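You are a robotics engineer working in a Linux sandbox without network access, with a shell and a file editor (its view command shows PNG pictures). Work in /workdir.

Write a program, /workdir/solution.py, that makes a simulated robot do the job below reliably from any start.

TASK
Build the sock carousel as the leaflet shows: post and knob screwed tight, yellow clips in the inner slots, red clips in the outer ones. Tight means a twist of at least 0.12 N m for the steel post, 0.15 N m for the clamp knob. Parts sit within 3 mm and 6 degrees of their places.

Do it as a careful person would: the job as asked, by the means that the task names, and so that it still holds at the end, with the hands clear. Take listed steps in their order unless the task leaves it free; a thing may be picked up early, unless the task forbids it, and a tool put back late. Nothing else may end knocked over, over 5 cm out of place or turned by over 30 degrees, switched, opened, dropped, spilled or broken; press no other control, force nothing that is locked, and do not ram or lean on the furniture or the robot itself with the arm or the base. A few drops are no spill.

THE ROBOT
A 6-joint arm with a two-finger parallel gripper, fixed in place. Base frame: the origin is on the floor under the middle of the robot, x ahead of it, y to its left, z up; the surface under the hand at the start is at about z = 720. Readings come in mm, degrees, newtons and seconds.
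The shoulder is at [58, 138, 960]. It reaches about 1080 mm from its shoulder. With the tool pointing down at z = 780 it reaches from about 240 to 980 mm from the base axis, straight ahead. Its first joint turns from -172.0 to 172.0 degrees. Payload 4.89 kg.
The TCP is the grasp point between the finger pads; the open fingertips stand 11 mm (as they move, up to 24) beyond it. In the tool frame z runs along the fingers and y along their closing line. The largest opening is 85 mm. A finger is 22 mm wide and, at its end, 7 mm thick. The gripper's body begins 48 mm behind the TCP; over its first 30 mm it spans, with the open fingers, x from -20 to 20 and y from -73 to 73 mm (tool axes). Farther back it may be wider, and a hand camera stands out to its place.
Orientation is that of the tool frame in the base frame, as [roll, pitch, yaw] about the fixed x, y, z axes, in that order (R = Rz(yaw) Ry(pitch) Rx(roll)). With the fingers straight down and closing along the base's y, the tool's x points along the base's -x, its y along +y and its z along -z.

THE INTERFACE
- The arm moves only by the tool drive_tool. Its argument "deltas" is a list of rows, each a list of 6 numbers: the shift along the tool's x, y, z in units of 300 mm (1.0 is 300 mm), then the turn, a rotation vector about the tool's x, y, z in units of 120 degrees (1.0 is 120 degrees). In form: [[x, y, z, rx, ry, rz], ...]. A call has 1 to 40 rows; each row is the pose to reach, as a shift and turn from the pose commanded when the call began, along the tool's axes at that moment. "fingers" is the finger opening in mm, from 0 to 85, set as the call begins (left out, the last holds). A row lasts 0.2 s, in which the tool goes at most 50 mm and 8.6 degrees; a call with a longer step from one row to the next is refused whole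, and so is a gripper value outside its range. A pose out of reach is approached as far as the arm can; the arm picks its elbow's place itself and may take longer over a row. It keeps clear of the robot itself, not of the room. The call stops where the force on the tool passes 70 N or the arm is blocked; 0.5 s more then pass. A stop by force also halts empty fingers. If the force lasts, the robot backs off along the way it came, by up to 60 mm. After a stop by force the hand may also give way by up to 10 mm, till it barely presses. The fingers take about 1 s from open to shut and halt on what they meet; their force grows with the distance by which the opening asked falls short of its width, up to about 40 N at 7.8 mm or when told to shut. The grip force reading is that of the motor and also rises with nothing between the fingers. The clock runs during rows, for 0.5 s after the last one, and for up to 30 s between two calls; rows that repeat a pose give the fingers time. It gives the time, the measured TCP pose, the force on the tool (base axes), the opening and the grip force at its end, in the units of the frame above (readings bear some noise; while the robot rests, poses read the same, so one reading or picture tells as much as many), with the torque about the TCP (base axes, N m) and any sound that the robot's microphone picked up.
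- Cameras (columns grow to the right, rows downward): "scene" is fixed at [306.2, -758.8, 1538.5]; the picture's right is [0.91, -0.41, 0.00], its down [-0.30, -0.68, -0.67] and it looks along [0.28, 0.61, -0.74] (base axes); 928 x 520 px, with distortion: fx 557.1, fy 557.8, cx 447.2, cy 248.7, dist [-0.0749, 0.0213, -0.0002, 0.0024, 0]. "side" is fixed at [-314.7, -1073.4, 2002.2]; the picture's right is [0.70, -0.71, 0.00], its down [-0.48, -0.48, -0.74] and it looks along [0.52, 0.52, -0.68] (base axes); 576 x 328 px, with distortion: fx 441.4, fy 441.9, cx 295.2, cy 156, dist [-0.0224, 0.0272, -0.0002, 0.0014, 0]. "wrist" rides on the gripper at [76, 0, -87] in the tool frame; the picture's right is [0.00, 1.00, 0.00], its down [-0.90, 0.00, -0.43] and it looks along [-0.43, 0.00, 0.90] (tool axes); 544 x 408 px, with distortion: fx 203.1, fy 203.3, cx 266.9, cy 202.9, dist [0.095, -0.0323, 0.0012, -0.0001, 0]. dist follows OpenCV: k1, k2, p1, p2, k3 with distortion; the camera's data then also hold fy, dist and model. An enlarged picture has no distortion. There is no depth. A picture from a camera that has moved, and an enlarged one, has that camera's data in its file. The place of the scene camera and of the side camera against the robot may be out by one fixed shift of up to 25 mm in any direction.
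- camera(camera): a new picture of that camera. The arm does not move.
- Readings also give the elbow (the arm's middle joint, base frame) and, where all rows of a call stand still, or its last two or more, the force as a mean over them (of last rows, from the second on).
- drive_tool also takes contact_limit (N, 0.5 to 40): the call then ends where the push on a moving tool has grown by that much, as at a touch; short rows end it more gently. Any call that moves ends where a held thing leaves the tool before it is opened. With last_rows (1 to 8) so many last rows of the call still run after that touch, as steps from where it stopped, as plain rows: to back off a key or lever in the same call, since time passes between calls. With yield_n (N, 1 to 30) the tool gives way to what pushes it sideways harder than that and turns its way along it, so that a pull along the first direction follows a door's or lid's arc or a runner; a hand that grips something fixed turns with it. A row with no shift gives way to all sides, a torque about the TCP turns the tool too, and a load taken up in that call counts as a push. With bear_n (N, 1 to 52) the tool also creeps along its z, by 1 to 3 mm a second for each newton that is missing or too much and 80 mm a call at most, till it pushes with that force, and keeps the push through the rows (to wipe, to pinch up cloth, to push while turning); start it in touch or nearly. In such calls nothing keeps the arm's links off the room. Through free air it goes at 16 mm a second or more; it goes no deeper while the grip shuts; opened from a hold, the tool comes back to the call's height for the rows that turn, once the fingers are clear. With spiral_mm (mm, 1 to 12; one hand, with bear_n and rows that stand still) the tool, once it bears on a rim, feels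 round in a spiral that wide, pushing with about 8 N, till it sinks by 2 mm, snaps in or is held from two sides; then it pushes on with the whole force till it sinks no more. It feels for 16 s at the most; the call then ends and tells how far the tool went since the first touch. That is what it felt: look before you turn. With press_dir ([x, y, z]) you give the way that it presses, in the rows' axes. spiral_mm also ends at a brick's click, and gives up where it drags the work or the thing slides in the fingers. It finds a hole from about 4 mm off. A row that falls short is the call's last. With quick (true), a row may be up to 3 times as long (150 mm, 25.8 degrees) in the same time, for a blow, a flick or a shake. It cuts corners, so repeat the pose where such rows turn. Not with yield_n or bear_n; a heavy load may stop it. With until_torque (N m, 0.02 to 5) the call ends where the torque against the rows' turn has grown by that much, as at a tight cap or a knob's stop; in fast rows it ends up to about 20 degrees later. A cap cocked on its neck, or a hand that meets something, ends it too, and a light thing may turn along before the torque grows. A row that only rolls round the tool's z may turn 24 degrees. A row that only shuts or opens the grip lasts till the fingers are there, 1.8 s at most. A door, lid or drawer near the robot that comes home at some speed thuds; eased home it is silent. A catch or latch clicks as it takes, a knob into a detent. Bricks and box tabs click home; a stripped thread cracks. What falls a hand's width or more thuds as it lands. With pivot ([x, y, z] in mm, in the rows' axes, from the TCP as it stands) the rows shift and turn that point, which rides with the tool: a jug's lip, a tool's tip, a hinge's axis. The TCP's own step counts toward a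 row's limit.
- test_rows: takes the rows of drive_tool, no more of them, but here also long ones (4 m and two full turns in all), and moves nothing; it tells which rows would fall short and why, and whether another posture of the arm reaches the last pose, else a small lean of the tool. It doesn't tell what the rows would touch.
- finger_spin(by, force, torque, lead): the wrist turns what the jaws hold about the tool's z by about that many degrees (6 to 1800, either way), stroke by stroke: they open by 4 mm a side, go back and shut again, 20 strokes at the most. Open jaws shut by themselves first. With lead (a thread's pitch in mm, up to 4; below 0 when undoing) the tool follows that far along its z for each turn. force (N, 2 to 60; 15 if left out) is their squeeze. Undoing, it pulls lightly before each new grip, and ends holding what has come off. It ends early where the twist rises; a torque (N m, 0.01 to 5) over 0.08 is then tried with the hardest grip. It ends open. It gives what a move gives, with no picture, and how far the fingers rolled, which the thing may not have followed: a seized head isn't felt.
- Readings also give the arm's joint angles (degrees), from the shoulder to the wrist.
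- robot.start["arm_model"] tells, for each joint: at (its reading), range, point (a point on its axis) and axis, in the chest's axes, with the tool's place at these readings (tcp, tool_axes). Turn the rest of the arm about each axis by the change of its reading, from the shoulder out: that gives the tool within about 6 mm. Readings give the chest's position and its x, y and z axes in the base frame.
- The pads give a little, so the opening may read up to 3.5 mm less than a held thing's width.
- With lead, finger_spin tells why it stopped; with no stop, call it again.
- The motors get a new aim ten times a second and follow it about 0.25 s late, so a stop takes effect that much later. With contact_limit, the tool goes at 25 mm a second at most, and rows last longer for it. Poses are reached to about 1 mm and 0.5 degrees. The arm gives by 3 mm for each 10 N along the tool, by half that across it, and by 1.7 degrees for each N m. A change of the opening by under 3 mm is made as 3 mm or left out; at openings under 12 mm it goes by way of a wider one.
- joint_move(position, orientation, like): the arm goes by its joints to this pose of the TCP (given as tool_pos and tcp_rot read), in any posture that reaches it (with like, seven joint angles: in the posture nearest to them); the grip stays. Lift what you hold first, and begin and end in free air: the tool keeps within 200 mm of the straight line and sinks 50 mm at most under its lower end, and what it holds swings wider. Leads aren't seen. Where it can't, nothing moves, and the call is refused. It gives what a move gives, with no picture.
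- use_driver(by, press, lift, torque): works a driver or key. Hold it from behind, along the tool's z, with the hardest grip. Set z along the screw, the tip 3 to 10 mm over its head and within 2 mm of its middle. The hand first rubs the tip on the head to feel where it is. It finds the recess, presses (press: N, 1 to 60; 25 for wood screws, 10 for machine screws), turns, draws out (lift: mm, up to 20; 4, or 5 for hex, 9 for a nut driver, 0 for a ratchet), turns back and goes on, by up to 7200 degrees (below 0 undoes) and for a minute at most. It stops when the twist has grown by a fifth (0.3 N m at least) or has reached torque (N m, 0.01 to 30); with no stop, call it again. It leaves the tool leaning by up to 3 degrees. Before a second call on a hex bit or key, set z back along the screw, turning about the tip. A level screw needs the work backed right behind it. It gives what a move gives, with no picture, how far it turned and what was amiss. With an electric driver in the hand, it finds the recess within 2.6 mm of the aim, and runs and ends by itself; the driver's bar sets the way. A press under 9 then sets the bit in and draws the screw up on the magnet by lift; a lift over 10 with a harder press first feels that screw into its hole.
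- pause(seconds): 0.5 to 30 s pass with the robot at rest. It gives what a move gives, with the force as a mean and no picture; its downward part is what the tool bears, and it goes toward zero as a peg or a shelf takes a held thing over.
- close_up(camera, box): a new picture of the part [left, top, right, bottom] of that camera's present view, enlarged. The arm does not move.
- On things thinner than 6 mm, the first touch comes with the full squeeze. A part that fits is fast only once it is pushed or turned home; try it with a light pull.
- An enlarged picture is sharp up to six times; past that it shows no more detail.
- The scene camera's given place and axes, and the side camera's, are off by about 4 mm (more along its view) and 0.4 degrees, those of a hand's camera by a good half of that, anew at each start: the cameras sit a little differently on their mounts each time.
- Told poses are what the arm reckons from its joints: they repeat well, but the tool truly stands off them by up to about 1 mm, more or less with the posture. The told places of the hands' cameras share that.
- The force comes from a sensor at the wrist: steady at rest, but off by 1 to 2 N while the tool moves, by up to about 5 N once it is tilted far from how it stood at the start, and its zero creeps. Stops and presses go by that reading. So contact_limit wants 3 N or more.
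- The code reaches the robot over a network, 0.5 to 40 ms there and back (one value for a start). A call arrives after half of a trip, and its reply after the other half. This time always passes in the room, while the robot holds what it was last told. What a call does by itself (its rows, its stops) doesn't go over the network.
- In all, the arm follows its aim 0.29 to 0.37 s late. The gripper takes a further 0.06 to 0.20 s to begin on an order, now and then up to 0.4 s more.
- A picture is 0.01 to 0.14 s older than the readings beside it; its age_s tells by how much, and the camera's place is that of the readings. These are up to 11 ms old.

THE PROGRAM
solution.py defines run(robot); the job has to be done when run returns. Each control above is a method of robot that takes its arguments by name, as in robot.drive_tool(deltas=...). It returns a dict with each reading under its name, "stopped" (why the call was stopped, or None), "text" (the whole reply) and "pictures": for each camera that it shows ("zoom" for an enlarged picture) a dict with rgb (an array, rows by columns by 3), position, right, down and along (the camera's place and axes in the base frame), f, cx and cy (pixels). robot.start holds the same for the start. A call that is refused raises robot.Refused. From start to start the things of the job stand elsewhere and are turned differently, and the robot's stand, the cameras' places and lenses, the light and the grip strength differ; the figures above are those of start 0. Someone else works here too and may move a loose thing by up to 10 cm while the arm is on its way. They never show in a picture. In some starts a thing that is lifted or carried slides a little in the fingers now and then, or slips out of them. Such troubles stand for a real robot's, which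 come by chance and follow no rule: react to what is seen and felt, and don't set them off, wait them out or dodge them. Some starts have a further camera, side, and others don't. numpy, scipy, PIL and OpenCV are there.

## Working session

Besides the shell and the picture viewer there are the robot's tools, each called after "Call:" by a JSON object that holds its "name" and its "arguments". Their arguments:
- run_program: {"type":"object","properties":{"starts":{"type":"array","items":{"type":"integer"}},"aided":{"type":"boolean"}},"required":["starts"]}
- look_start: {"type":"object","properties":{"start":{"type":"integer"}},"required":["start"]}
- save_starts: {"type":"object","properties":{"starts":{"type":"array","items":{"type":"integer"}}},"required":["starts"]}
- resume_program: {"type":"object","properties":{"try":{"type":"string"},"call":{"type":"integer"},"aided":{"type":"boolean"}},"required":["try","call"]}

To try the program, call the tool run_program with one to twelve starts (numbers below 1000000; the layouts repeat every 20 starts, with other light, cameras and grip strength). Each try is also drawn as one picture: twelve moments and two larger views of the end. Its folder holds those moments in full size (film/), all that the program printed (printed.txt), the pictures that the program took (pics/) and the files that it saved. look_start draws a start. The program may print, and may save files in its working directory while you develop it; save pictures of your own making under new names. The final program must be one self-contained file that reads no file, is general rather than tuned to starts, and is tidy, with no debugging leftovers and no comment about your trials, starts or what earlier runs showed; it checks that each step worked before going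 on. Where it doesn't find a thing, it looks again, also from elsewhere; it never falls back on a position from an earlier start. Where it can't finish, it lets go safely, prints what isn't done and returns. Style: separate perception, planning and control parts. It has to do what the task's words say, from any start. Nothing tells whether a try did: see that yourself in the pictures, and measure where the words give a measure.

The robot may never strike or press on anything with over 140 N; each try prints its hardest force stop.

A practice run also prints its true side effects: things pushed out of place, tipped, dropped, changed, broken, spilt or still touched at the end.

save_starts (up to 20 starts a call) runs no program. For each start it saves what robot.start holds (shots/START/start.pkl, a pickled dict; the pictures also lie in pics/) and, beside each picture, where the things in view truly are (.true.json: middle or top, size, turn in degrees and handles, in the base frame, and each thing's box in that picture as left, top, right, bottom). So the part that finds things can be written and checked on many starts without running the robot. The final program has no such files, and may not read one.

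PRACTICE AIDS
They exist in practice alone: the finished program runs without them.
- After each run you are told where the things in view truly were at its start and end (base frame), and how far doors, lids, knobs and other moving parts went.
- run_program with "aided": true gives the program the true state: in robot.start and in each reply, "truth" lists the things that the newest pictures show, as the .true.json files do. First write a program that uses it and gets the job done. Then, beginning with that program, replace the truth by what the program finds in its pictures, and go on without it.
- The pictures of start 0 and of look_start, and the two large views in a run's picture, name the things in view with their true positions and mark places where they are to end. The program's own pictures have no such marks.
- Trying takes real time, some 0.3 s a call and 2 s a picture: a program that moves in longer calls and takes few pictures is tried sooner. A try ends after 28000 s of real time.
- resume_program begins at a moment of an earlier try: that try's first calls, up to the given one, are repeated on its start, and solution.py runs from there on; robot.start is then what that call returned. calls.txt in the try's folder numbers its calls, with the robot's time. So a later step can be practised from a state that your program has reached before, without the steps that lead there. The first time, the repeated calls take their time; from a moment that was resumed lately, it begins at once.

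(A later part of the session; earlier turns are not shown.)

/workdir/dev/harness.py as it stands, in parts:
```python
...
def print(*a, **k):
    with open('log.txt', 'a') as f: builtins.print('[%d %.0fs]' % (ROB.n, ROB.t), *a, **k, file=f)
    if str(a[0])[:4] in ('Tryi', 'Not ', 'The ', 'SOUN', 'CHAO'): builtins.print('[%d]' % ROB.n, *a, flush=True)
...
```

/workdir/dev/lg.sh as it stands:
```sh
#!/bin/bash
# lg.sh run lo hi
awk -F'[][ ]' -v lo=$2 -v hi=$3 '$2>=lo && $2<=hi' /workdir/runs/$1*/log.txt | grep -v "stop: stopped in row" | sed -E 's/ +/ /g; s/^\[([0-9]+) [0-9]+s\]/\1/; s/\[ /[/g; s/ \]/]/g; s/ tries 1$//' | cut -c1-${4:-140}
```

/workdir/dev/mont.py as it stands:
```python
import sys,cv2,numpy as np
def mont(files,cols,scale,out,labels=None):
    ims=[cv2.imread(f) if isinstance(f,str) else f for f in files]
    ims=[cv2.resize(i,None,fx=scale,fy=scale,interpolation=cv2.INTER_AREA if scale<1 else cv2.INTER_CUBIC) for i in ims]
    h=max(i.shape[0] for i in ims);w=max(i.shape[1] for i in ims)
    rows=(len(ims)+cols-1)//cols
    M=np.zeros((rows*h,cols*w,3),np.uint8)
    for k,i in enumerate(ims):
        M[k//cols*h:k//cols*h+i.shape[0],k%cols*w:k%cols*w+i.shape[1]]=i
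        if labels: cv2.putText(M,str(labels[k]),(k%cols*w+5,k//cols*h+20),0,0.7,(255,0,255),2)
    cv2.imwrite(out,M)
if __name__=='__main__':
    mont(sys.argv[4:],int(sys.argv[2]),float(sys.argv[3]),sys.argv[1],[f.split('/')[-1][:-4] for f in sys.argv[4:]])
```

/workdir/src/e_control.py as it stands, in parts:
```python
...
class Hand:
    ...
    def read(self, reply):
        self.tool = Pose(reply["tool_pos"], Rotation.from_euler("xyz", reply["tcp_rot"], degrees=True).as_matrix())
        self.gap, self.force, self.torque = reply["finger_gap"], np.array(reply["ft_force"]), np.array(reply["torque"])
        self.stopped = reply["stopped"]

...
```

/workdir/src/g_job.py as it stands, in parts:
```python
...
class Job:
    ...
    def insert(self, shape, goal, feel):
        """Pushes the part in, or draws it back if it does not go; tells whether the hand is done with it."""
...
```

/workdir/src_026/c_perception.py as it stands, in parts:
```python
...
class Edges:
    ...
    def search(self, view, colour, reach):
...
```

Call:
{"name": "run_program", "arguments": {"starts": [92,93,94,95,96,97,98,99,101,105,111,109]}}

```text
start 92: the program ran to its end; ended at 802 s after 424 calls; force stops 0; side effects: none; picture: runs/027_start92/film.png
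truly, at the start (base frame, mm): carousel foot middle [664.0, -207.0, 738.0], turned 90.0 degrees; pocketed hub middle [584.0, 45.0, 736.0], turned -1.0 degrees; white carousel arm middle [811.0, 242.0, 726.0], turned 95.0 degrees; white carousel arm middle [570.0, 262.0, 742.0], turned -74.0 degrees; white carousel arm middle [752.0, -36.0, 726.0], turned 48.0 degrees; white carousel arm middle [659.0, 154.0, 738.0], turned -76.0 degrees; white carousel arm middle [725.0, 325.0, 734.0], turned 110.0 degrees; round hub cover middle [812.0, -330.0, 725.0], turned 115.0 degrees; yellow sock clip middle [526.0, -322.0, 764.0], turned -92.0 degrees; yellow sock clip middle [576.0, -324.0, 764.0], turned -92.0 degrees; yellow sock clip middle [626.0, -326.0, 764.0], turned -92.0 degrees; yellow sock clip middle [676.0, -328.0, 764.0], turned -92.0 degrees; yellow sock clip middle [726.0, -329.0, 764.0], turned -92.0 degrees; red sock clip middle [521.0, -392.0, 764.0], turned -90.0 degrees; red sock clip middle [571.0, -392.0, 764.0], turned -90.0 degrees; red sock clip middle [621.0, -392.0, 764.0], turned -90.0 degrees
truly, at the end (base frame, mm): carousel foot middle [675.0, -71.0, 738.0], turned 90.0 degrees; pocketed hub middle [674.0, -71.0, 880.0], turned -49.0 degrees; white carousel arm middle [657.0, -158.0, 888.0], turned -101.0 degrees; white carousel arm middle [640.0, 10.0, 888.0], turned 113.0 degrees; white carousel arm middle [751.0, -115.0, 888.0], turned -30.0 degrees; white carousel arm middle [741.0, -13.0, 888.0], turned 41.0 degrees; white carousel arm middle [586.0, -80.0, 888.0], turned -174.0 degrees; round hub cover middle [676.0, -71.0, 911.0], turned 112.0 degrees; yellow sock clip middle [641.0, 6.0, 880.0], turned 113.0 degrees; yellow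 sock clip middle [658.0, -155.0, 880.0], turned -101.0 degrees; yellow sock clip middle [739.0, -16.0, 880.0], turned -139.0 degrees; yellow sock clip middle [590.0, -80.0, 880.0], turned 6.0 degrees; yellow sock clip middle [749.0, -114.0, 880.0], turned 150.0 degrees; red sock clip middle [646.0, -208.0, 880.0], turned -101.0 degrees; red sock clip middle [620.0, 57.0, 880.0], turned -67.0 degrees; red sock clip middle [780.0, 20.0, 880.0], turned 41.0 degrees
[424] The carousel is built.

start 93: the program ran to its end; ended at 801 s after 413 calls; force stops 0; side effects: none; picture: runs/027_start93/film.png
truly, at the start (base frame, mm): carousel foot middle [683.0, -144.0, 738.0], turned 93.0 degrees; pocketed hub middle [821.0, -239.0, 736.0], turned 22.0 degrees; white carousel arm middle [562.0, 86.0, 726.0], turned -75.0 degrees; white carousel arm middle [634.0, 63.0, 726.0], turned 98.0 degrees; white carousel arm middle [789.0, 172.0, 742.0], turned -96.0 degrees; white carousel arm middle [971.0, 114.0, 729.0], turned -5.0 degrees; white carousel arm middle [937.0, 248.0, 730.0], turned 59.0 degrees; round hub cover middle [819.0, 20.0, 725.0], turned -164.0 degrees; yellow sock clip middle [683.0, -343.0, 764.0], turned -95.0 degrees; yellow sock clip middle [733.0, -347.0, 764.0], turned -95.0 degrees; yellow sock clip middle [783.0, -352.0, 764.0], turned -95.0 degrees; yellow sock clip middle [833.0, -356.0, 764.0], turned -95.0 degrees; yellow sock clip middle [883.0, -361.0, 764.0], turned -95.0 degrees; red sock clip middle [571.0, -443.0, 764.0], turned -89.0 degrees; red sock clip middle [621.0, -442.0, 764.0], turned -89.0 degrees; red sock clip middle [671.0, -442.0, 764.0], turned -89.0 degrees
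truly, at the end (base frame, mm): carousel foot middle [683.0, -145.0, 738.0], turned 93.0 degrees; pocketed hub middle [682.0, -145.0, 880.0], turned 28.0 degrees; white carousel arm middle [744.0, -81.0, 888.0], turned 46.0 degrees; white carousel arm middle [762.0, -184.0, 888.0], turned -26.0 degrees; white carousel arm middle [670.0, -232.0, 888.0], turned -98.0 degrees; white carousel arm middle [641.0, -66.0, 888.0], turned 118.0 degrees; white carousel arm middle [595.0, -160.0, 888.0], turned -170.0 degrees; round hub cover middle [683.0, -145.0, 911.0], turned -71.0 degrees; yellow sock clip middle [759.0, -182.0, 880.0], turned 153.0 degrees; yellow sock clip middle [598.0, -160.0, 880.0], turned 10.0 degrees; yellow sock clip middle [643.0, -69.0, 880.0], turned -62.0 degrees; yellow sock clip middle [742.0, -84.0, 880.0], turned 46.0 degrees; yellow sock clip middle [670.0, -229.0, 880.0], turned -98.0 degrees; red sock clip middle [663.0, -284.0, 880.0], turned -98.0 degrees; red sock clip middle [618.0, -21.0, 880.0], turned -62.0 degrees; red sock clip middle [808.0, -207.0, 880.0], turned -26.0 degrees
[413] The carousel is built.

start 94: the program ran to its end; ended at 883 s after 454 calls; force stops 0; side effects: none; picture: runs/027_start94/film.png
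truly, at the start (base frame, mm): carousel foot middle [814.0, -178.0, 738.0], turned 76.0 degrees; pocketed hub middle [635.0, -197.0, 736.0], turned -7.0 degrees; white carousel arm middle [460.0, 159.0, 726.0], turned -74.0 degrees; white carousel arm middle [600.0, 46.0, 726.0], turned 176.0 degrees; white carousel arm middle [789.0, 25.0, 726.0], turned -129.0 degrees; white carousel arm middle [601.0, 195.0, 737.0], turned -93.0 degrees; white carousel arm middle [784.0, 244.0, 726.0], turned 106.0 degrees; round hub cover middle [504.0, -531.0, 725.0], turned -46.0 degrees; yellow sock clip middle [530.0, -375.0, 764.0], turned -90.0 degrees; yellow sock clip middle [580.0, -375.0, 764.0], turned -90.0 degrees; yellow sock clip middle [630.0, -375.0, 764.0], turned -90.0 degrees; yellow sock clip middle [680.0, -375.0, 764.0], turned -90.0 degrees; yellow sock clip middle [730.0, -375.0, 764.0], turned -90.0 degrees; red sock clip middle [530.0, -450.0, 764.0], turned -90.0 degrees; red sock clip middle [580.0, -450.0, 764.0], turned -90.0 degrees; red sock clip middle [630.0, -450.0, 764.0], turned -90.0 degrees
truly, at the end (base frame, mm): carousel foot middle [766.0, -149.0, 738.0], turned 75.0 degrees; pocketed hub middle [766.0, -149.0, 880.0], turned 28.0 degrees; white carousel arm middle [726.0, -70.0, 888.0], turned 117.0 degrees; white carousel arm middle [679.0, -164.0, 888.0], turned -170.0 degrees; white carousel arm middle [846.0, -188.0, 888.0], turned -26.0 degrees; white carousel arm middle [828.0, -86.0, 888.0], turned 46.0 degrees; white carousel arm middle [754.0, -236.0, 888.0], turned -98.0 degrees; round hub cover middle [766.0, -149.0, 911.0], turned -9.0 degrees; yellow sock clip middle [754.0, -233.0, 880.0], turned -98.0 degrees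; yellow sock clip middle [826.0, -89.0, 880.0], turned 46.0 degrees; yellow sock clip middle [728.0, -74.0, 880.0], turned -62.0 degrees; yellow sock clip middle [682.0, -164.0, 880.0], turned 9.0 degrees; yellow sock clip middle [843.0, -187.0, 880.0], turned 153.0 degrees; red sock clip middle [892.0, -211.0, 880.0], turned -26.0 degrees; red sock clip middle [864.0, -49.0, 880.0], turned 46.0 degrees; red sock clip middle [746.0, -288.0, 880.0], turned -98.0 degrees
[111] Trying again, since the arm has left the fingers.
[454] The carousel is built.

start 95: the program ran to its end; ended at 1103 s after 607 calls; force stops 0; side effects: none; picture: runs/027_start95/film.png
truly, at the start (base frame, mm): carousel foot middle [849.0, -219.0, 738.0], turned 90.0 degrees; pocketed hub middle [784.0, 21.0, 736.0], turned 56.0 degrees; white carousel arm middle [477.0, 100.0, 726.0], turned -75.0 degrees; white carousel arm middle [806.0, 207.0, 743.0], turned -169.0 degrees; white carousel arm middle [615.0, -4.0, 726.0], turned 82.0 degrees; white carousel arm middle [789.0, -90.0, 726.0], turned -161.0 degrees; white carousel arm middle [535.0, 275.0, 730.0], turned 105.0 degrees; round hub cover middle [694.0, -248.0, 725.0], turned -162.0 degrees; yellow sock clip middle [545.0, -347.0, 764.0], turned -86.0 degrees; yellow sock clip middle [595.0, -343.0, 764.0], turned -86.0 degrees; yellow sock clip middle [644.0, -340.0, 764.0], turned -86.0 degrees; yellow sock clip middle [694.0, -336.0, 764.0], turned -86.0 degrees; yellow sock clip middle [744.0, -332.0, 764.0], turned -86.0 degrees; red sock clip middle [486.0, -439.0, 764.0], turned -87.0 degrees; red sock clip middle [536.0, -436.0, 764.0], turned -87.0 degrees; red sock clip middle [585.0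, -433.0, 764.0], turned -87.0 degrees
truly, at the end (base frame, mm): carousel foot middle [766.0, -76.0, 738.0], turned 90.0 degrees; pocketed hub middle [766.0, -76.0, 880.0], turned 28.0 degrees; white carousel arm middle [753.0, -163.0, 888.0], turned -98.0 degrees; white carousel arm middle [678.0, -90.0, 888.0], turned -170.0 degrees; white carousel arm middle [827.0, -12.0, 888.0], turned 45.0 degrees; white carousel arm middle [845.0, -114.0, 888.0], turned -26.0 degrees; white carousel arm middle [725.0, 3.0, 888.0], turned 118.0 degrees; round hub cover middle [767.0, -76.0, 911.0], turned 158.0 degrees; yellow sock clip middle [843.0, -113.0, 880.0], turned -26.0 degrees; yellow sock clip middle [726.0, 0.0, 880.0], turned -62.0 degrees; yellow sock clip middle [682.0, -90.0, 880.0], turned 10.0 degrees; yellow sock clip middle [825.0, -15.0, 880.0], turned -135.0 degrees; yellow sock clip middle [753.0, -159.0, 880.0], turned -98.0 degrees; red sock clip middle [864.0, 25.0, 880.0], turned 46.0 degrees; red sock clip middle [892.0, -137.0, 880.0], turned -26.0 degrees; red sock clip middle [745.0, -214.0, 880.0], turned -98.0 degrees
[177] Trying again, since the arm has left the fingers.
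[382] Trying again, since the yellow clip does not go in.
[438] Trying again, since the yellow clip does not go in.
[607] The carousel is built.

start 96: the program ran to its end; ended at 842 s after 442 calls; force stops 0; side effects: none; picture: runs/027_start96/film.png
truly, at the start (base frame, mm): carousel foot middle [609.0, -51.0, 738.0], turned -5.0 degrees; pocketed hub middle [436.0, -5.0, 736.0], turned -147.0 degrees; white carousel arm middle [365.0, 236.0, 726.0], turned 88.0 degrees; white carousel arm middle [743.0, 229.0, 728.0], turned 1.0 degrees; white carousel arm middle [509.0, 190.0, 743.0], turned -69.0 degrees; white carousel arm middle [598.0, 203.0, 742.0], turned 73.0 degrees; white carousel arm middle [664.0, 72.0, 726.0], turned -178.0 degrees; round hub cover middle [715.0, -177.0, 725.0], turned -4.0 degrees; yellow sock clip middle [447.0, -303.0, 764.0], turned -88.0 degrees; yellow sock clip middle [497.0, -301.0, 764.0], turned -88.0 degrees; yellow sock clip middle [547.0, -299.0, 764.0], turned -88.0 degrees; yellow sock clip middle [597.0, -297.0, 764.0], turned -88.0 degrees; yellow sock clip middle [647.0, -295.0, 764.0], turned -88.0 degrees; red sock clip middle [373.0, -450.0, 764.0], turned -90.0 degrees; red sock clip middle [423.0, -451.0, 764.0], turned -90.0 degrees; red sock clip middle [473.0, -451.0, 764.0], turned -90.0 degrees
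truly, at the end (base frame, mm): carousel foot middle [609.0, -51.0, 738.0], turned -5.0 degrees; pocketed hub middle [609.0, -51.0, 880.0], turned -180.0 degrees; white carousel arm middle [525.0, -79.0, 888.0], turned -162.0 degrees; white carousel arm middle [660.0, 21.0, 888.0], turned 54.0 degrees; white carousel arm middle [609.0, -139.0, 888.0], turned -90.0 degrees; white carousel arm middle [693.0, -78.0, 888.0], turned -17.0 degrees; white carousel arm middle [556.0, 21.0, 888.0], turned 126.0 degrees; round hub cover middle [609.0, -52.0, 911.0], turned 20.0 degrees; yellow sock clip middle [658.0, 18.0, 880.0], turned 55.0 degrees; yellow sock clip middle [609.0, -135.0, 880.0], turned -90.0 degrees; yellow sock clip middle [529.0, -77.0, 880.0], turned 18.0 degrees; yellow sock clip middle [690.0, -77.0, 880.0], turned 162.0 degrees; yellow sock clip middle [559.0, 18.0, 880.0], turned 126.0 degrees; red sock clip middle [690.0, 63.0, 880.0], turned 54.0 degrees; red sock clip middle [610.0, -191.0, 880.0], turned -90.0 degrees; red sock clip middle [476.0, -95.0, 880.0], turned 18.0 degrees
[442] The carousel is built.

start 97: the program ran to its end; ended at 1157 s after 634 calls; force stops 0; side effects: none; picture: runs/027_start97/film.png
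truly, at the start (base frame, mm): carousel foot middle [726.0, -104.0, 738.0], turned -177.0 degrees; pocketed hub middle [550.0, 63.0, 736.0], turned 63.0 degrees; white carousel arm middle [799.0, 68.0, 726.0], turned -49.0 degrees; white carousel arm middle [564.0, 271.0, 742.0], turned -92.0 degrees; white carousel arm middle [489.0, 257.0, 742.0], turned -88.0 degrees; white carousel arm middle [634.0, 314.0, 742.0], turned 106.0 degrees; white carousel arm middle [829.0, 286.0, 726.0], turned -149.0 degrees; round hub cover middle [757.0, -224.0, 725.0], turned 176.0 degrees; yellow sock clip middle [512.0, -323.0, 764.0], turned -91.0 degrees; yellow sock clip middle [562.0, -324.0, 764.0], turned -91.0 degrees; yellow sock clip middle [612.0, -325.0, 764.0], turned -91.0 degrees; yellow sock clip middle [662.0, -326.0, 764.0], turned -91.0 degrees; yellow sock clip middle [712.0, -328.0, 764.0], turned -91.0 degrees; red sock clip middle [573.0, -394.0, 764.0], turned -90.0 degrees; red sock clip middle [623.0, -393.0, 764.0], turned -90.0 degrees; red sock clip middle [673.0, -393.0, 764.0], turned -90.0 degrees
truly, at the end (base frame, mm): carousel foot middle [673.0, -73.0, 738.0], turned -175.0 degrees; pocketed hub middle [674.0, -74.0, 880.0], turned 41.0 degrees; white carousel arm middle [760.0, -93.0, 888.0], turned -13.0 degrees; white carousel arm middle [683.0, -162.0, 888.0], turned -84.0 degrees; white carousel arm middle [615.0, -7.0, 888.0], turned 132.0 degrees; white carousel arm middle [719.0, 3.0, 888.0], turned 59.0 degrees; white carousel arm middle [592.0, -108.0, 888.0], turned -157.0 degrees; round hub cover middle [673.0, -73.0, 911.0], turned -180.0 degrees; yellow sock clip middle [681.0, -159.0, 880.0], turned -84.0 degrees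; yellow sock clip middle [595.0, -107.0, 880.0], turned 24.0 degrees; yellow sock clip middle [618.0, -9.0, 880.0], turned -49.0 degrees; yellow sock clip middle [717.0, -1.0, 880.0], turned -121.0 degrees; yellow sock clip middle [757.0, -92.0, 880.0], turned 167.0 degrees; red sock clip middle [746.0, 47.0, 880.0], turned 59.0 degrees; red sock clip middle [545.0, -129.0, 880.0], turned 24.0 degrees; red sock clip middle [810.0, -105.0, 880.0], turned -13.0 degrees
[38] Trying again, since the fingers did not get hold of the foot.
[162] Trying again, since the arm has left the fingers.
[232] SOUND heard: thud
[233] Trying again, since the arm has left the fingers.
[285] SOUND heard: thud
[286] Trying again, since the arm has left the fingers.
[333] Trying again, since the arm is not where it was.
[634] The carousel is built.

start 98: the program ran to its end; ended at 799 s after 415 calls; force stops 0; side effects: none; picture: runs/027_start98/film.png
truly, at the start (base frame, mm): carousel foot middle [854.0, -87.0, 738.0], turned -102.0 degrees; pocketed hub middle [673.0, -76.0, 736.0], turned -149.0 degrees; white carousel arm middle [547.0, 131.0, 726.0], turned -88.0 degrees; white carousel arm middle [640.0, 194.0, 743.0], turned 135.0 degrees; white carousel arm middle [993.0, 226.0, 726.0], turned 138.0 degrees; white carousel arm middle [771.0, 235.0, 737.0], turned 64.0 degrees; white carousel arm middle [979.0, 59.0, 726.0], turned 178.0 degrees; round hub cover middle [709.0, -219.0, 725.0], turned 31.0 degrees; yellow sock clip middle [690.0, -385.0, 764.0], turned -83.0 degrees; yellow sock clip middle [740.0, -379.0, 764.0], turned -83.0 degrees; yellow sock clip middle [790.0, -373.0, 764.0], turned -83.0 degrees; yellow sock clip middle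 [839.0, -368.0, 764.0], turned -83.0 degrees; yellow sock clip middle [889.0, -362.0, 764.0], turned -83.0 degrees; red sock clip middle [630.0, -450.0, 764.0], turned -90.0 degrees; red sock clip middle [680.0, -450.0, 764.0], turned -90.0 degrees; red sock clip middle [730.0, -450.0, 764.0], turned -90.0 degrees
truly, at the end (base frame, mm): carousel foot middle [779.0, 0.0, 738.0], turned -102.0 degrees; pocketed hub middle [779.0, 0.0, 880.0], turned -171.0 degrees; white carousel arm middle [819.0, 79.0, 888.0], turned 63.0 degrees; white carousel arm middle [792.0, -87.0, 888.0], turned -81.0 degrees; white carousel arm middle [700.0, -39.0, 888.0], turned -153.0 degrees; white carousel arm middle [866.0, -14.0, 888.0], turned -9.0 degrees; white carousel arm middle [717.0, 64.0, 888.0], turned 134.0 degrees; round hub cover middle [779.0, -1.0, 911.0], turned 49.0 degrees; yellow sock clip middle [818.0, 76.0, 880.0], turned 63.0 degrees; yellow sock clip middle [792.0, -85.0, 880.0], turned -82.0 degrees; yellow sock clip middle [720.0, 61.0, 880.0], turned -46.0 degrees; yellow sock clip middle [863.0, -14.0, 880.0], turned -10.0 degrees; yellow sock clip middle [703.0, -38.0, 880.0], turned 26.0 degrees; red sock clip middle [917.0, -23.0, 880.0], turned -10.0 degrees; red sock clip middle [843.0, 124.0, 880.0], turned 62.0 degrees; red sock clip middle [654.0, -63.0, 880.0], turned 27.0 degrees
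[415] The carousel is built.

start 99: the program ran to its end; ended at 752 s after 404 calls; force stops 0; side effects: none; picture: runs/027_start99/film.png
truly, at the start (base frame, mm): carousel foot middle [703.0, -36.0, 738.0], turned -8.0 degrees; pocketed hub middle [535.0, -23.0, 736.0], turned -113.0 degrees; white carousel arm middle [492.0, 142.0, 741.0], turned 45.0 degrees; white carousel arm middle [769.0, 124.0, 726.0], turned -8.0 degrees; white carousel arm middle [582.0, 210.0, 742.0], turned 69.0 degrees; white carousel arm middle [652.0, 244.0, 742.0], turned -91.0 degrees; white carousel arm middle [801.0, 322.0, 726.0], turned 106.0 degrees; round hub cover middle [536.0, -244.0, 725.0], turned 96.0 degrees; yellow sock clip middle [661.0, -252.0, 764.0], turned -68.0 degrees; yellow sock clip middle [708.0, -233.0, 764.0], turned -68.0 degrees; yellow sock clip middle [754.0, -215.0, 764.0], turned -68.0 degrees; yellow sock clip middle [800.0, -196.0, 764.0], turned -68.0 degrees; yellow sock clip middle [847.0, -178.0, 764.0], turned -68.0 degrees; red sock clip middle [572.0, -331.0, 764.0], turned -97.0 degrees; red sock clip middle [621.0, -337.0, 764.0], turned -97.0 degrees; red sock clip middle [671.0, -342.0, 764.0], turned -97.0 degrees
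truly, at the end (base frame, mm): carousel foot middle [702.0, -37.0, 738.0], turned -9.0 degrees; pocketed hub middle [702.0, -36.0, 880.0], turned -106.0 degrees; white carousel arm middle [648.0, 34.0, 888.0], turned 128.0 degrees; white carousel arm middle [787.0, -61.0, 888.0], turned -17.0 degrees; white carousel arm middle [705.0, -125.0, 888.0], turned -88.0 degrees; white carousel arm middle [752.0, 37.0, 888.0], turned 56.0 degrees; white carousel arm middle [619.0, -66.0, 888.0], turned -160.0 degrees; round hub cover middle [703.0, -36.0, 911.0], turned 119.0 degrees; yellow sock clip middle [749.0, 34.0, 880.0], turned 56.0 degrees; yellow sock clip middle [706.0, -122.0, 880.0], turned -88.0 degrees; yellow sock clip middle [650.0, 31.0, 880.0], turned -52.0 degrees; yellow sock clip middle [622.0, -65.0, 880.0], turned 20.0 degrees; yellow sock clip middle [783.0, -60.0, 880.0], turned 163.0 degrees; red sock clip middle [781.0, 79.0, 880.0], turned 56.0 degrees; red sock clip middle [570.0, -84.0, 880.0], turned 20.0 degrees; red sock clip middle [837.0, -77.0, 880.0], turned -16.0 degrees
[404] The carousel is built.

start 101: the program ran to its end; ended at 1088 s after 570 calls; force stops 0; side effects: none; picture: runs/027_start101/film.png
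truly, at the start (base frame, mm): carousel foot middle [861.0, -129.0, 738.0], turned -79.0 degrees; pocketed hub middle [701.0, -94.0, 736.0], turned 54.0 degrees; white carousel arm middle [628.0, 335.0, 730.0], turned 80.0 degrees; white carousel arm middle [674.0, 175.0, 743.0], turned -118.0 degrees; white carousel arm middle [797.0, 21.0, 726.0], turned -177.0 degrees; white carousel arm middle [770.0, 186.0, 742.0], turned -108.0 degrees; white carousel arm middle [1021.0, 114.0, 726.0], turned -156.0 degrees; round hub cover middle [607.0, -309.0, 725.0], turned 54.0 degrees; yellow sock clip middle [691.0, -274.0, 764.0], turned -98.0 degrees; yellow sock clip middle [741.0, -281.0, 764.0], turned -98.0 degrees; yellow sock clip middle [790.0, -288.0, 764.0], turned -98.0 degrees; yellow sock clip middle [840.0, -295.0, 764.0], turned -98.0 degrees; yellow sock clip middle [889.0, -302.0, 764.0], turned -98.0 degrees; red sock clip middle [598.0, -429.0, 764.0], turned -81.0 degrees; red sock clip middle [647.0, -422.0, 764.0], turned -81.0 degrees; red sock clip middle [697.0, -414.0, 764.0], turned -81.0 degrees
truly, at the end (base frame, mm): carousel foot middle [764.0, -14.0, 738.0], turned -80.0 degrees; pocketed hub middle [765.0, -14.0, 880.0], turned 27.0 degrees; white carousel arm middle [827.0, 49.0, 888.0], turned 45.0 degrees; white carousel arm middle [677.0, -28.0, 888.0], turned -171.0 degrees; white carousel arm middle [725.0, 66.0, 888.0], turned 117.0 degrees; white carousel arm middle [844.0, -54.0, 888.0], turned -27.0 degrees; white carousel arm middle [751.0, -101.0, 888.0], turned -99.0 degrees; round hub cover middle [764.0, -14.0, 911.0], turned 72.0 degrees; yellow sock clip middle [726.0, 62.0, 880.0], turned 117.0 degrees; yellow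 sock clip middle [824.0, 47.0, 880.0], turned -135.0 degrees; yellow sock clip middle [681.0, -27.0, 880.0], turned 13.0 degrees; yellow sock clip middle [751.0, -98.0, 880.0], turned -99.0 degrees; yellow sock clip middle [840.0, -52.0, 880.0], turned 154.0 degrees; red sock clip middle [864.0, 85.0, 880.0], turned 45.0 degrees; red sock clip middle [889.0, -77.0, 880.0], turned -27.0 degrees; red sock clip middle [743.0, -152.0, 880.0], turned -99.0 degrees
[294] Trying again, since no arm can be picked up.
[570] The carousel is built.

start 105: the program ran to its end; ended at 807 s after 436 calls; force stops 0; side effects: none; picture: runs/027_start105/film.png
truly, at the start (base frame, mm): carousel foot middle [907.0, -211.0, 738.0], turned 127.0 degrees; pocketed hub middle [725.0, -3.0, 736.0], turned -96.0 degrees; white carousel arm middle [677.0, 151.0, 742.0], turned -80.0 degrees; white carousel arm middle [730.0, 160.0, 742.0], turned -80.0 degrees; white carousel arm middle [934.0, -22.0, 726.0], turned -162.0 degrees; white carousel arm middle [824.0, 209.0, 741.0], turned -96.0 degrees; white carousel arm middle [989.0, 218.0, 726.0], turned 47.0 degrees; round hub cover middle [986.0, -360.0, 725.0], turned -174.0 degrees; yellow sock clip middle [592.0, -357.0, 764.0], turned -95.0 degrees; yellow sock clip middle [642.0, -361.0, 764.0], turned -95.0 degrees; yellow sock clip middle [692.0, -365.0, 764.0], turned -95.0 degrees; yellow sock clip middle [742.0, -368.0, 764.0], turned -95.0 degrees; yellow sock clip middle [792.0, -372.0, 764.0], turned -95.0 degrees; red sock clip middle [594.0, -460.0, 764.0], turned -86.0 degrees; red sock clip middle [644.0, -456.0, 764.0], turned -86.0 degrees; red sock clip middle [694.0, -453.0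, 764.0], turned -86.0 degrees
truly, at the end (base frame, mm): carousel foot middle [779.0, -134.0, 738.0], turned 127.0 degrees; pocketed hub middle [779.0, -133.0, 880.0], turned -114.0 degrees; white carousel arm middle [838.0, -68.0, 888.0], turned 48.0 degrees; white carousel arm middle [770.0, -221.0, 888.0], turned -96.0 degrees; white carousel arm middle [860.0, -170.0, 888.0], turned -24.0 degrees; white carousel arm middle [735.0, -57.0, 888.0], turned 120.0 degrees; white carousel arm middle [693.0, -152.0, 888.0], turned -168.0 degrees; round hub cover middle [779.0, -134.0, 911.0], turned 178.0 degrees; yellow sock clip middle [857.0, -168.0, 880.0], turned -25.0 degrees; yellow sock clip middle [770.0, -219.0, 880.0], turned -94.0 degrees; yellow sock clip middle [837.0, -71.0, 880.0], turned 48.0 degrees; yellow sock clip middle [696.0, -151.0, 880.0], turned -168.0 degrees; yellow sock clip middle [738.0, -60.0, 880.0], turned 120.0 degrees; red sock clip middle [906.0, -192.0, 880.0], turned -25.0 degrees; red sock clip middle [873.0, -29.0, 880.0], turned 47.0 degrees; red sock clip middle [764.0, -273.0, 880.0], turned -97.0 degrees
[436] The carousel is built.

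start 111: the program ran to its end; ended at 813 s after 419 calls; force stops 0; side effects: none; picture: runs/027_start111/film.png
truly, at the start (base frame, mm): carousel foot middle [889.0, -158.0, 738.0], turned -94.0 degrees; pocketed hub middle [612.0, -161.0, 736.0], turned 58.0 degrees; white carousel arm middle [616.0, 129.0, 740.0], turned 51.0 degrees; white carousel arm middle [729.0, 133.0, 742.0], turned -99.0 degrees; white carousel arm middle [963.0, 95.0, 729.0], turned -13.0 degrees; white carousel arm middle [733.0, -224.0, 726.0], turned 130.0 degrees; white carousel arm middle [660.0, -35.0, 726.0], turned 169.0 degrees; round hub cover middle [849.0, -311.0, 725.0], turned -165.0 degrees; yellow sock clip middle [670.0, -405.0, 764.0], turned -93.0 degrees; yellow sock clip middle [720.0, -407.0, 764.0], turned -93.0 degrees; yellow sock clip middle [770.0, -409.0, 764.0], turned -93.0 degrees; yellow sock clip middle [820.0, -411.0, 764.0], turned -93.0 degrees; yellow sock clip middle [870.0, -414.0, 764.0], turned -93.0 degrees; red sock clip middle [583.0, -486.0, 764.0], turned -89.0 degrees; red sock clip middle [633.0, -485.0, 764.0], turned -89.0 degrees; red sock clip middle [683.0, -485.0, 764.0], turned -89.0 degrees
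truly, at the end (base frame, mm): carousel foot middle [824.0, -75.0, 738.0], turned -94.0 degrees; pocketed hub middle [824.0, -76.0, 880.0], turned 28.0 degrees; white carousel arm middle [737.0, -91.0, 888.0], turned -170.0 degrees; white carousel arm middle [812.0, -163.0, 888.0], turned -98.0 degrees; white carousel arm middle [885.0, -12.0, 888.0], turned 46.0 degrees; white carousel arm middle [904.0, -114.0, 888.0], turned -26.0 degrees; white carousel arm middle [782.0, 3.0, 888.0], turned 118.0 degrees; round hub cover middle [824.0, -76.0, 911.0], turned -169.0 degrees; yellow sock clip middle [900.0, -113.0, 880.0], turned -26.0 degrees; yellow sock clip middle [812.0, -160.0, 880.0], turned -98.0 degrees; yellow sock clip middle [785.0, -1.0, 880.0], turned -62.0 degrees; yellow sock clip middle [740.0, -89.0, 880.0], turned 10.0 degrees; yellow sock clip middle [883.0, -15.0, 880.0], turned 46.0 degrees; red sock clip middle [949.0, -137.0, 880.0], turned -26.0 degrees; red sock clip middle [921.0, 25.0, 880.0], turned 46.0 degrees; red sock clip middle [805.0, -214.0, 880.0], turned -98.0 degrees
[419] The carousel is built.

start 109: the program ran to its end; ended at 1422 s after 777 calls; force stops 0; side effects: none; picture: runs/027_start109/film.png
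truly, at the start (base frame, mm): carousel foot middle [764.0, -248.0, 738.0], turned 43.0 degrees; pocketed hub middle [577.0, -113.0, 736.0], turned 65.0 degrees; white carousel arm middle [771.0, -32.0, 726.0], turned 15.0 degrees; white carousel arm middle [580.0, -8.0, 726.0], turned 159.0 degrees; white carousel arm middle [894.0, 2.0, 726.0], turned -91.0 degrees; white carousel arm middle [592.0, 284.0, 726.0], turned -72.0 degrees; white carousel arm middle [832.0, 204.0, 738.0], turned 179.0 degrees; round hub cover middle [546.0, -403.0, 725.0], turned 92.0 degrees; yellow sock clip middle [624.0, -410.0, 764.0], turned -97.0 degrees; yellow sock clip middle [674.0, -416.0, 764.0], turned -97.0 degrees; yellow sock clip middle [723.0, -422.0, 764.0], turned -97.0 degrees; yellow sock clip middle [773.0, -428.0, 764.0], turned -97.0 degrees; yellow sock clip middle [822.0, -435.0, 764.0], turned -97.0 degrees; red sock clip middle [576.0, -513.0, 764.0], turned -91.0 degrees; red sock clip middle [626.0, -513.0, 764.0], turned -91.0 degrees; red sock clip middle [676.0, -513.0, 764.0], turned -91.0 degrees
truly, at the end (base frame, mm): carousel foot middle [750.0, -166.0, 738.0], turned 43.0 degrees; pocketed hub middle [750.0, -167.0, 881.0], turned 98.0 degrees; white carousel arm middle [829.0, -208.0, 883.0], turned -28.0 degrees; white carousel arm middle [733.0, -168.0, 834.0], turned 22.0 degrees; white carousel arm middle [814.0, -105.0, 887.0], turned 45.0 degrees; white carousel arm middle [736.0, -254.0, 886.0], turned -100.0 degrees; white carousel arm middle [659.0, 313.0, 732.0], turned 42.0 degrees; round hub cover middle [546.0, -403.0, 725.0], turned 92.0 degrees; yellow sock clip middle [624.0, -410.0, 764.0], turned -97.0 degrees; yellow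 sock clip middle [674.0, -416.0, 764.0], turned -97.0 degrees; yellow sock clip middle [723.0, -422.0, 764.0], turned -97.0 degrees; yellow sock clip middle [773.0, -428.0, 764.0], turned -97.0 degrees; yellow sock clip middle [822.0, -435.0, 764.0], turned -97.0 degrees; red sock clip middle [576.0, -513.0, 764.0], turned -91.0 degrees; red sock clip middle [626.0, -513.0, 764.0], turned -91.0 degrees; red sock clip middle [676.0, -513.0, 764.0], turned -91.0 degrees
[120] Trying again, since the arm has left the fingers.
[224] Trying again, since the arm is not seen in its place.
[308] Trying again, since the hub is not where it was.
[425] Trying again, since the arm does not go in.
[475] Trying again, since the hub is not where it was.
[477] Trying again, since the arm has left the fingers.
[558] Trying again, since the hub is not where it was.
[629] Trying again, since the hub is not where it was.
[702] Trying again, since the hub is not where it was.
[773] Trying again, since the hub is not where it was.
[777] Not done: fit the arm (2), fit the cover (1), fit the knob (1), screw the knob tight (1), fit the yellow clip (5), fit the red clip (5), check the carousel (1)
```

```bash
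cd /workdir && dev/lg.sh 027_start109 100 312 190
```

```text
100 move err [-0.1 0.15 -0.41] F [-0.4 0.1 0.5] gap 72.5
103 held hub sup 0.99 n464 shift [0.6 0.8 -0.2] turn [-0.2 0. -0.1]
105 held hub sup 0.98 n413 shift [1.1 0.2 0.] turn [-0. 0.3 0.1]
105 fitted post's top sup 0.91 n40 shift [0.2 0.3 0.] turn [-0.1 0. 0.]
107 move err [0.56 0.08 1.51] F [-0.6 0.4 3.1] gap 57.7
110 fitted hub sup 0.97 n431 shift [0.4 -0.3 -0.1] turn [-0.1 0.1 -0.1]
111 find_turn True -0.1
111 STEP fit the arm
111 route arm [707.6 -48.9 755.] yaw 15.4 tilt 10.3 cost 0.3 at [32. 0. 11.] lean 5/5 j6 -29/0 open 38 1.5s
113 loose arm sup 0.96 n307 shift [-1.4 0.5 1.7] turn [0.6 1.1 -0.1]
115 anyhow arm sup 0.97 n557 shift [0.5 0.2 -1.] turn [0.5 -0.4 -0.1] tries 17
117 move err [0.22 0.91 0.02] F [-0.3 -0.4 -0.3] gap 38.1
120 Trying again, since the arm has left the fingers.
144 find_turn True -0.1
144 stock True {'arm': 5, 'cover': 1, 'knob': 1, 'yellow clip': 5, 'red clip': 5} 8.5s level 718.6
144 new arm [702.7 -41.2 755.3] yaw 12.9 tilt 10.3
144 route arm [702.7 -41.2 755.3] yaw 12.9 tilt 10.3 cost 0.3 at [32. 0. 11.] lean 5/5 j6 -26/0 open 38 0.0s
146 loose arm sup 0.97 n308 shift [-1.3 0.2 1.3] turn [0.3 1.1 -0.]
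148 anyhow arm sup 0.96 n568 shift [0.5 0.2 -1.1] turn [0.3 -0.7 -0.1] tries 17
150 move err [-0.29 0.01 0.43] F [0. 0.4 -0.1] gap 37.5
153 held arm sup 0.97 n169 shift [-0.2 0.7 -1.1] turn [-0.3 0.2 -0.2]
155 held arm sup 0.87 n129 shift [-1.2 0.1 -0.] turn [-0. 0.1 0.]
155 fitted hub sup 0.91 n181 shift [-0.2 -0.6 -0.8] turn [0.3 -0.3 0.2]
157 move err [-0.06 0.18 28.46] F [-0.4 -0.3 -0.6] gap 23.9
161 held arm sup 0.87 n126 shift [0.2 0.2 0.5] turn [0. 0.1 -0.1]
161 fitted hub sup 0.91 n187 shift [0.7 0.1 -0.1] turn [-0.3 0.4 0.4]
163 move err [0.98 -0.39 29.55] F [-1. 0.3 -0.2] gap 23.9
165 SPIRAL [-1.4 0.2 -28.4] [-0.9 0. 0.1] time_s: 310.0 tool_pos: [796.6, -187.8, 914.5] tcp_rot: [179.7, 4.0, 155.9] ft_force: [-0.9, 0.0, 0.1] mean force: [-0.67, 0.53, 3.46] torque: [0.02
167 held arm sup 0.69 n118 shift [-0.1 0.3 -1.8] turn [0.9 2. 0.2] tries 37
170 fitted arm sup 0.85 n294 shift [-1.1 -0.4 -2.4] turn [1.1 2.8 -0.4]
170 STEP fit the arm
170 route arm [894.7 67.7 755.5] yaw -91.2 tilt 10.1 cost 0.8 at [32. 0. 11.] lean 5/5 j6 83/69 open 38 0.0s
172 loose arm sup 0.97 n306 shift [0.5 1.2 0.4] turn [0.8 -0.4 -0.1]
174 anyhow arm sup 0.98 n559 shift [-0.1 -0.3 -0.8] turn [-0.6 0.4 0.1] tries 17
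176 move err [0.22 -0.36 -0.11] F [0.7 -0.2 0.1] gap 39.1
179 held arm sup 0.97 n169 shift [-0. 0.5 -0.7] turn [0.4 -0.1 -0.3]
181 held arm sup 0.96 n126 shift [0.1 0.3 0.5] turn [-0.3 -0.1 -0.]
181 fitted hub sup 0.92 n147 shift [-0.2 0.2 0.2] turn [-0.1 0.6 -0.4]
183 move err [1.35 0.03 28.36] F [0.2 0.3 -0.8] gap 23.9
187 held arm sup 0.95 n122 shift [0.4 1.5 0.] turn [-0.6 0.3 0.2]
187 fitted hub sup 0.89 n136 shift [0.1 -0.2 0.2] turn [0.6 0.2 1.1]
189 move err [0.67 -0.41 28.81] F [0.1 0. -0.8] gap 23.9
191 SPIRAL [2.4 2. -28.5] [-2.4 -8.3 6.9] time_s: 364.9 tool_pos: [787.3, -129.1, 912.7] tcp_rot: [179.9, 5.0, -135.4] ft_force: [-2.4, -8.3, 6.9] mean force: [-1.96, -1.45, 6.96] torque: [-
192 held arm sup 0.88 n116 shift [-0.9 -0.5 -1.5] turn [-2.1 2.3 0.3]
195 fitted arm sup 0.92 n285 shift [3. -4.2 -3.2] turn [-3.3 2.5 -3.8]
195 STEP fit the arm
195 route arm [641.3 -31.1 758.1] yaw 159.6 tilt 10.0 cost 4.3 at [32. 0. 11.] lean 5/6 j6 5/36 open 38 0.0s
197 loose arm sup 0.96 n329 shift [0.5 1.1 -1.7] turn [-0.2 -1.4 0.1]
199 anyhow arm sup 0.97 n636 shift [0.2 0.3 -1.5] turn [1.5 0.4 0.3] tries 17
201 move err [-0.3 -0.68 0.02] F [0.5 -0.2 0.6] gap 39.1
204 held arm sup 0.99 n329 shift [0.4 0.9 -0.3] turn [-0. 0.1 -0.1]
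204 WAIT shifted [40.31 0.47 5.] lean 6
206 held arm sup 0.97 n342 shift [-0.4 0.1 -0.8] turn [0. 0. -0.]
206 fitted hub sup 0.89 n48 shift [-0.2 -0.2 0.2] turn [-0.3 0.6 -3.8]
208 move err [0.53 -0.03 26.49] F [0.6 1.7 -1.3] gap 23.9
210 WAIT shifted [13.29 38.06 5.] lean 6
212 held arm sup 0.98 n339 shift [0.6 0.3 0.4] turn [-0.2 -0.1 0.1]
212 fitted hub sup 0.86 n50 shift [-0.5 0.3 -0.1] turn [-1.9 1.1 0.9] tries 6
214 move err [0.92 0.62 26.56] F [0.3 0.2 -1.5] gap 23.9
216 SPIRAL [-6.5 -1.4 -46.4] [2.4 0.5 4.7] time_s: 406.6 tool_pos: [697.5, -175.4, 896.6] tcp_rot: [179.9, 0.8, -170.6] ft_force: [2.4, 0.5, 4.7] mean force: [-1.69, -0.32, 4.38] torque: [0.
217 held arm sup 0.00 n0 shift [0. 0. 0.] turn [0. 0. 0.] tries 37
220 UNSEEN arm sup 0.07 n377 shift [0.2 0.2 0.4] turn [-0. 0.3 -0.8] tries 3
222 UNSEEN arm sup 0.05 n467 shift [1. -0.4 -0.4] turn [-0.1 -0.7 0.1] tries 3
224 UNSEEN arm sup 0.04 n468 shift [0.7 0.7 -3.7] turn [0. -3. -2.3] tries 3
224 Trying again, since the arm is not seen in its place.
248 find_turn True -1.3
248 stock False {'arm': 2, 'cover': 1, 'knob': 1, 'yellow clip': 5, 'red clip': 5} 7.8s level 718.6
266 find_turn True 4.8
266 stock False {'arm': 2, 'cover': 1, 'knob': 1, 'yellow clip': 5, 'red clip': 5} 14.2s level 718.6
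267 UNSEEN arm sup 0.00 n0 shift [0. 0. 0.] turn [0. 0. 0.] tries 4
269 UNSEEN arm sup 0.00 n455 shift [-1. -0.5 -0.7] turn [-0.3 -0.2 0.6] tries 3
271 UNSEEN arm sup 0.02 n471 shift [0.9 1. -0.6] turn [0.3 -0.2 0.6] tries 3
272 UNSEEN arm sup 0.10 n295 shift [1.2 -0.2 -0.2] turn [-0. -0.5 -0.2] tries 3
274 UNSEEN arm sup 0.04 n465 shift [1.5 0.5 -0.9] turn [0.1 -1.4 -1.4] tries 3
276 UNSEEN arm sup 0.07 n361 shift [1.2 0. 0.4] turn [-0. -0.1 0.3] tries 3
277 UNSEEN arm sup 0.00 n482 shift [0. 0. 0.] turn [0. 0. 0.] tries 3
279 UNSEEN arm sup 0.00 n359 shift [0. 0. 0.] turn [0. 0. 0.] tries 3
281 UNSEEN arm sup 0.01 n446 shift [-1.3 -0.7 -1.1] turn [0.8 -0.1 -0.6] tries 3
281 route arm [902.4 202.3 717.8] yaw 178.8 tilt 177.8 cost 13.0 at [48. 0. -31.] lean 31/60 j6 6/-18 open 38 VIA [569.4 -24. 723.6] yaw 30.0 tilt 90.0 0.6s
283 loose arm sup 0.94 n313 shift [-0.9 0.3 2.] turn [1. 1. 0.1]
285 anyhow arm sup 0.73 n617 shift [0.2 -0.1 -0.2] turn [0.8 -0.4 0.] tries 17
287 move err [0.41 0.05 -0.38] F [-1. 0.5 0.9] gap 37.5
290 held arm sup 0.95 n340 shift [-0.2 0.5 -0.6] turn [0.1 0.2 0.7]
292 held arm sup 0.88 n348 shift [0.7 0.7 -1.2] turn [0. 0. -0.2]
294 move err [-0.7 0.12 2.38] F [-1.2 -1.7 -2.8] gap 23.9
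297 route arm [568.6 -23.9 723.6] yaw 46.1 tilt 89.8 cost 10.8 at [51. 0. 6.] lean 30/58 j6 -58/35 open 38 0.0s
299 loose arm sup 0.93 n284 shift [-2.2 -1.4 1.] turn [0.8 -1.7 0.9]
301 anyhow arm sup 0.95 n498 shift [0.5 -0.1 -0.3] turn [-0.3 0.5 -1.3] tries 17
303 move err [0.5 0.18 0.04] F [-0.6 -0.5 1.5] gap 39.1
306 held arm sup 0.89 n104 shift [-0.4 0.8 -0.1] turn [0.1 -0.1 -0.1]
306 WAIT shifted [-0.53 -70. 15.] lean 58
308 held arm sup 0.78 n101 shift [-0.5 2.5 -1.5] turn [1. 0.1 0.2] tries 37
308 UNSEEN hub sup 0.53 n48 shift [-0.6 0.5 0.] turn [-0.1 0.2 -3.4] tries 7
308 Trying again, since the hub is not where it was.
310 held arm sup 0.80 n137 shift [-0.4 0.7 -0.8] turn [-0.1 0.1 0.]
312 move err [0.14 -0.25 1.55] F [-0.6 -0.2 3.7] gap 23.9
```

View /workdir/runs/027_start109/film.png

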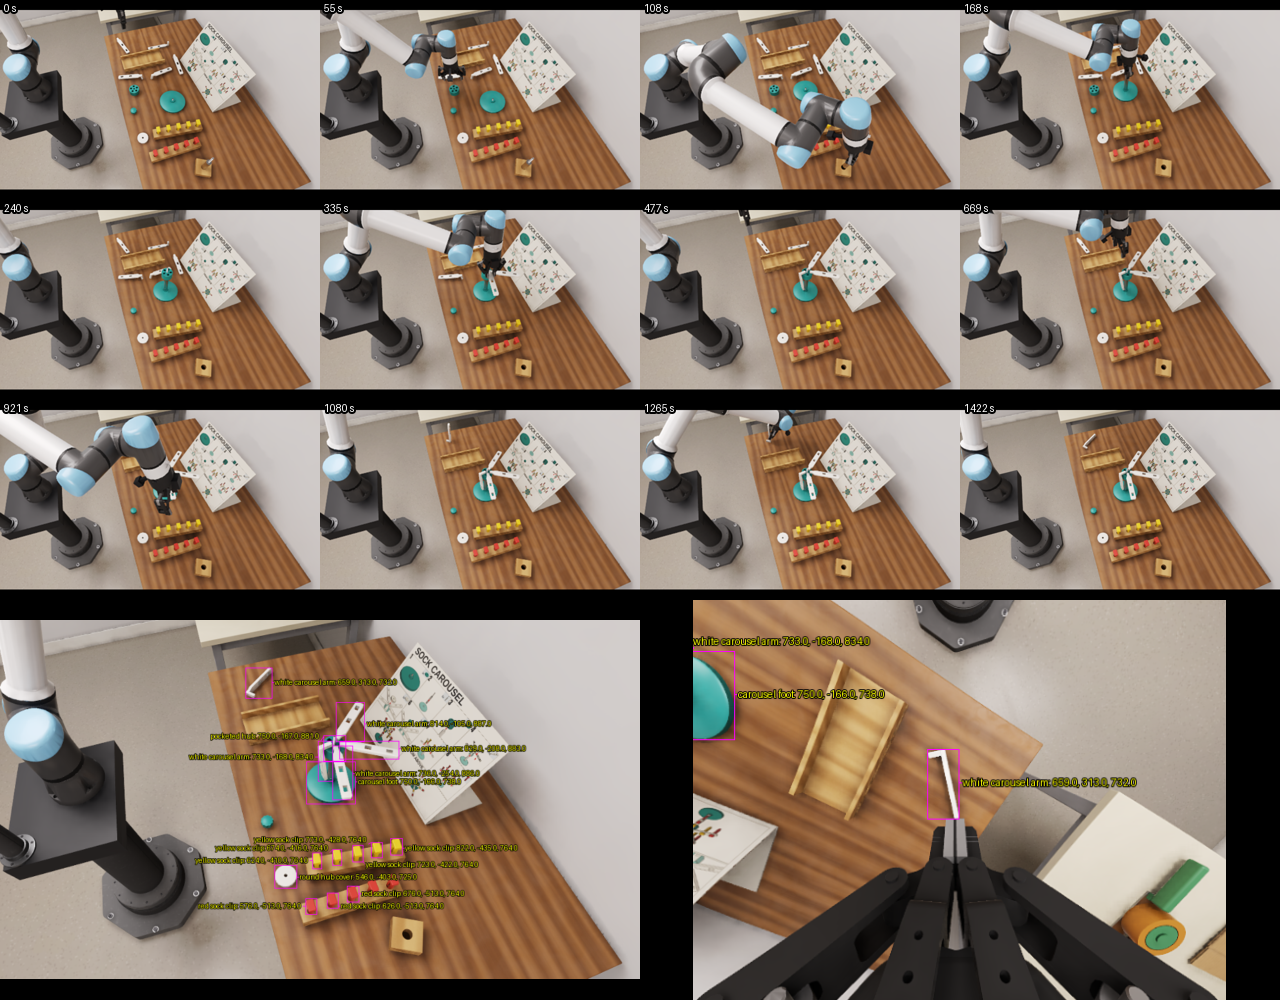

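```bash
cd /workdir && cat > /tmp/m.py <<'EOF'
import sys,glob
sys.path.insert(0,'/workdir/dev')
from mont import mont
d=glob.glob('/workdir/runs/'+sys.argv[1]+'*')[0]
fs=[f for c in sys.argv[4:] for f in sorted(glob.glob(d+'/o%04d_*.jpg'%int(c)))[:1]]
mont(fs,int(sys.argv[2]),float(sys.argv[3]),'/tmp/m.png'); print(fs)
EOF
python3 /tmp/m.py 027_start109 3 1.0 155 181 206 212 217 220 >/dev/null; cat > /tmp/miss.py <<'EOF'
import glob,re,sys
for d in sorted(glob.glob('/workdir/runs/02[67]*')):
    L=open(d+'/log.txt').read().split('\n'); out=[]; step=''; g=''
    for i,l in enumerate(L):
        if 'STEP' in l: step=l.split('STEP ')[1]
        if 'GRIPFORCE' in l: g=l.split()[-1]
        if step=='fit the arm' and 'fitted hub' in l:
            n=re.search(r' n(\d+)',l).group(1)
            for m in L[i+1:i+4]:
                if 'move err' in m:
                    z=float(re.search(r'move err \[([^\]]*)\]',m).group(1).split()[2]); out.append(('%.0f'%z if z>5 else '.')+('(%s)'%n if z>5 else '')); break
        if step=='fit the arm' and 'SPIRAL' in l: out.append('S'+','.join(re.search(r'SPIRAL \[([^\]]*)\]',l).group(1).split()))
    print(d.split('/')[-1],g,' '.join(out))
EOF
python3 /tmp/miss.py
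```

```text
026_start80 34.8 . . . . .
026_start81 29.0 . . . . .
026_start82 28.7 . . . . .
026_start83 25.9 40(38) 37(31) . . . . .
026_start84 42.7 . 28(156) . . . .
026_start85 42.9 . . . . .
026_start86 26.8 . . . . .
026_start87 26.0 . 28(157) . . . .
026_start88 40.3 28(192) 28(191) S-1.4,1.4,-26.1 . . . .
026_start89 22.1 29(185) . 27(134) . . . .
026_start90 39.9 29(179) 28(174) S-1.,1.6,-26.6 27(57) 27(56) S-2.5,1.6,-27. 27(49) . 29(100) . .
026_start91 25.7 . . . . .
027_start101 34.6 . . . . .
027_start105 30.9 . . 28(113) . . .
027_start109 21.9 28(181) 30(187) S-1.4,0.2,-28.4 28(147) 29(136) S2.4,2.,-28.5 26(48) 27(50) S-6.5,-1.4,-46.4 15(126) 36(46) 38(51) 36(50) 37(50) 34(53)
027_start111 28.4 37(42) . . . . 26(61) .
027_start92 25.8 . . . . .
027_start93 39.3 . . . . .
027_start94 40.8 29(186) 28(190) S0.3,-1.7,-27.5 27(52) 26(50) S-3.2,0.,-27.7 . . .
027_start95 38.3 . . . 18(49) 18(64)
027_start96 21.7 36(35) . . . 28(94) . .
027_start97 42.6 . . . . 10(28)
027_start98 36.5 . 24(102) . . . .
027_start99 40.4 . . . . .
```

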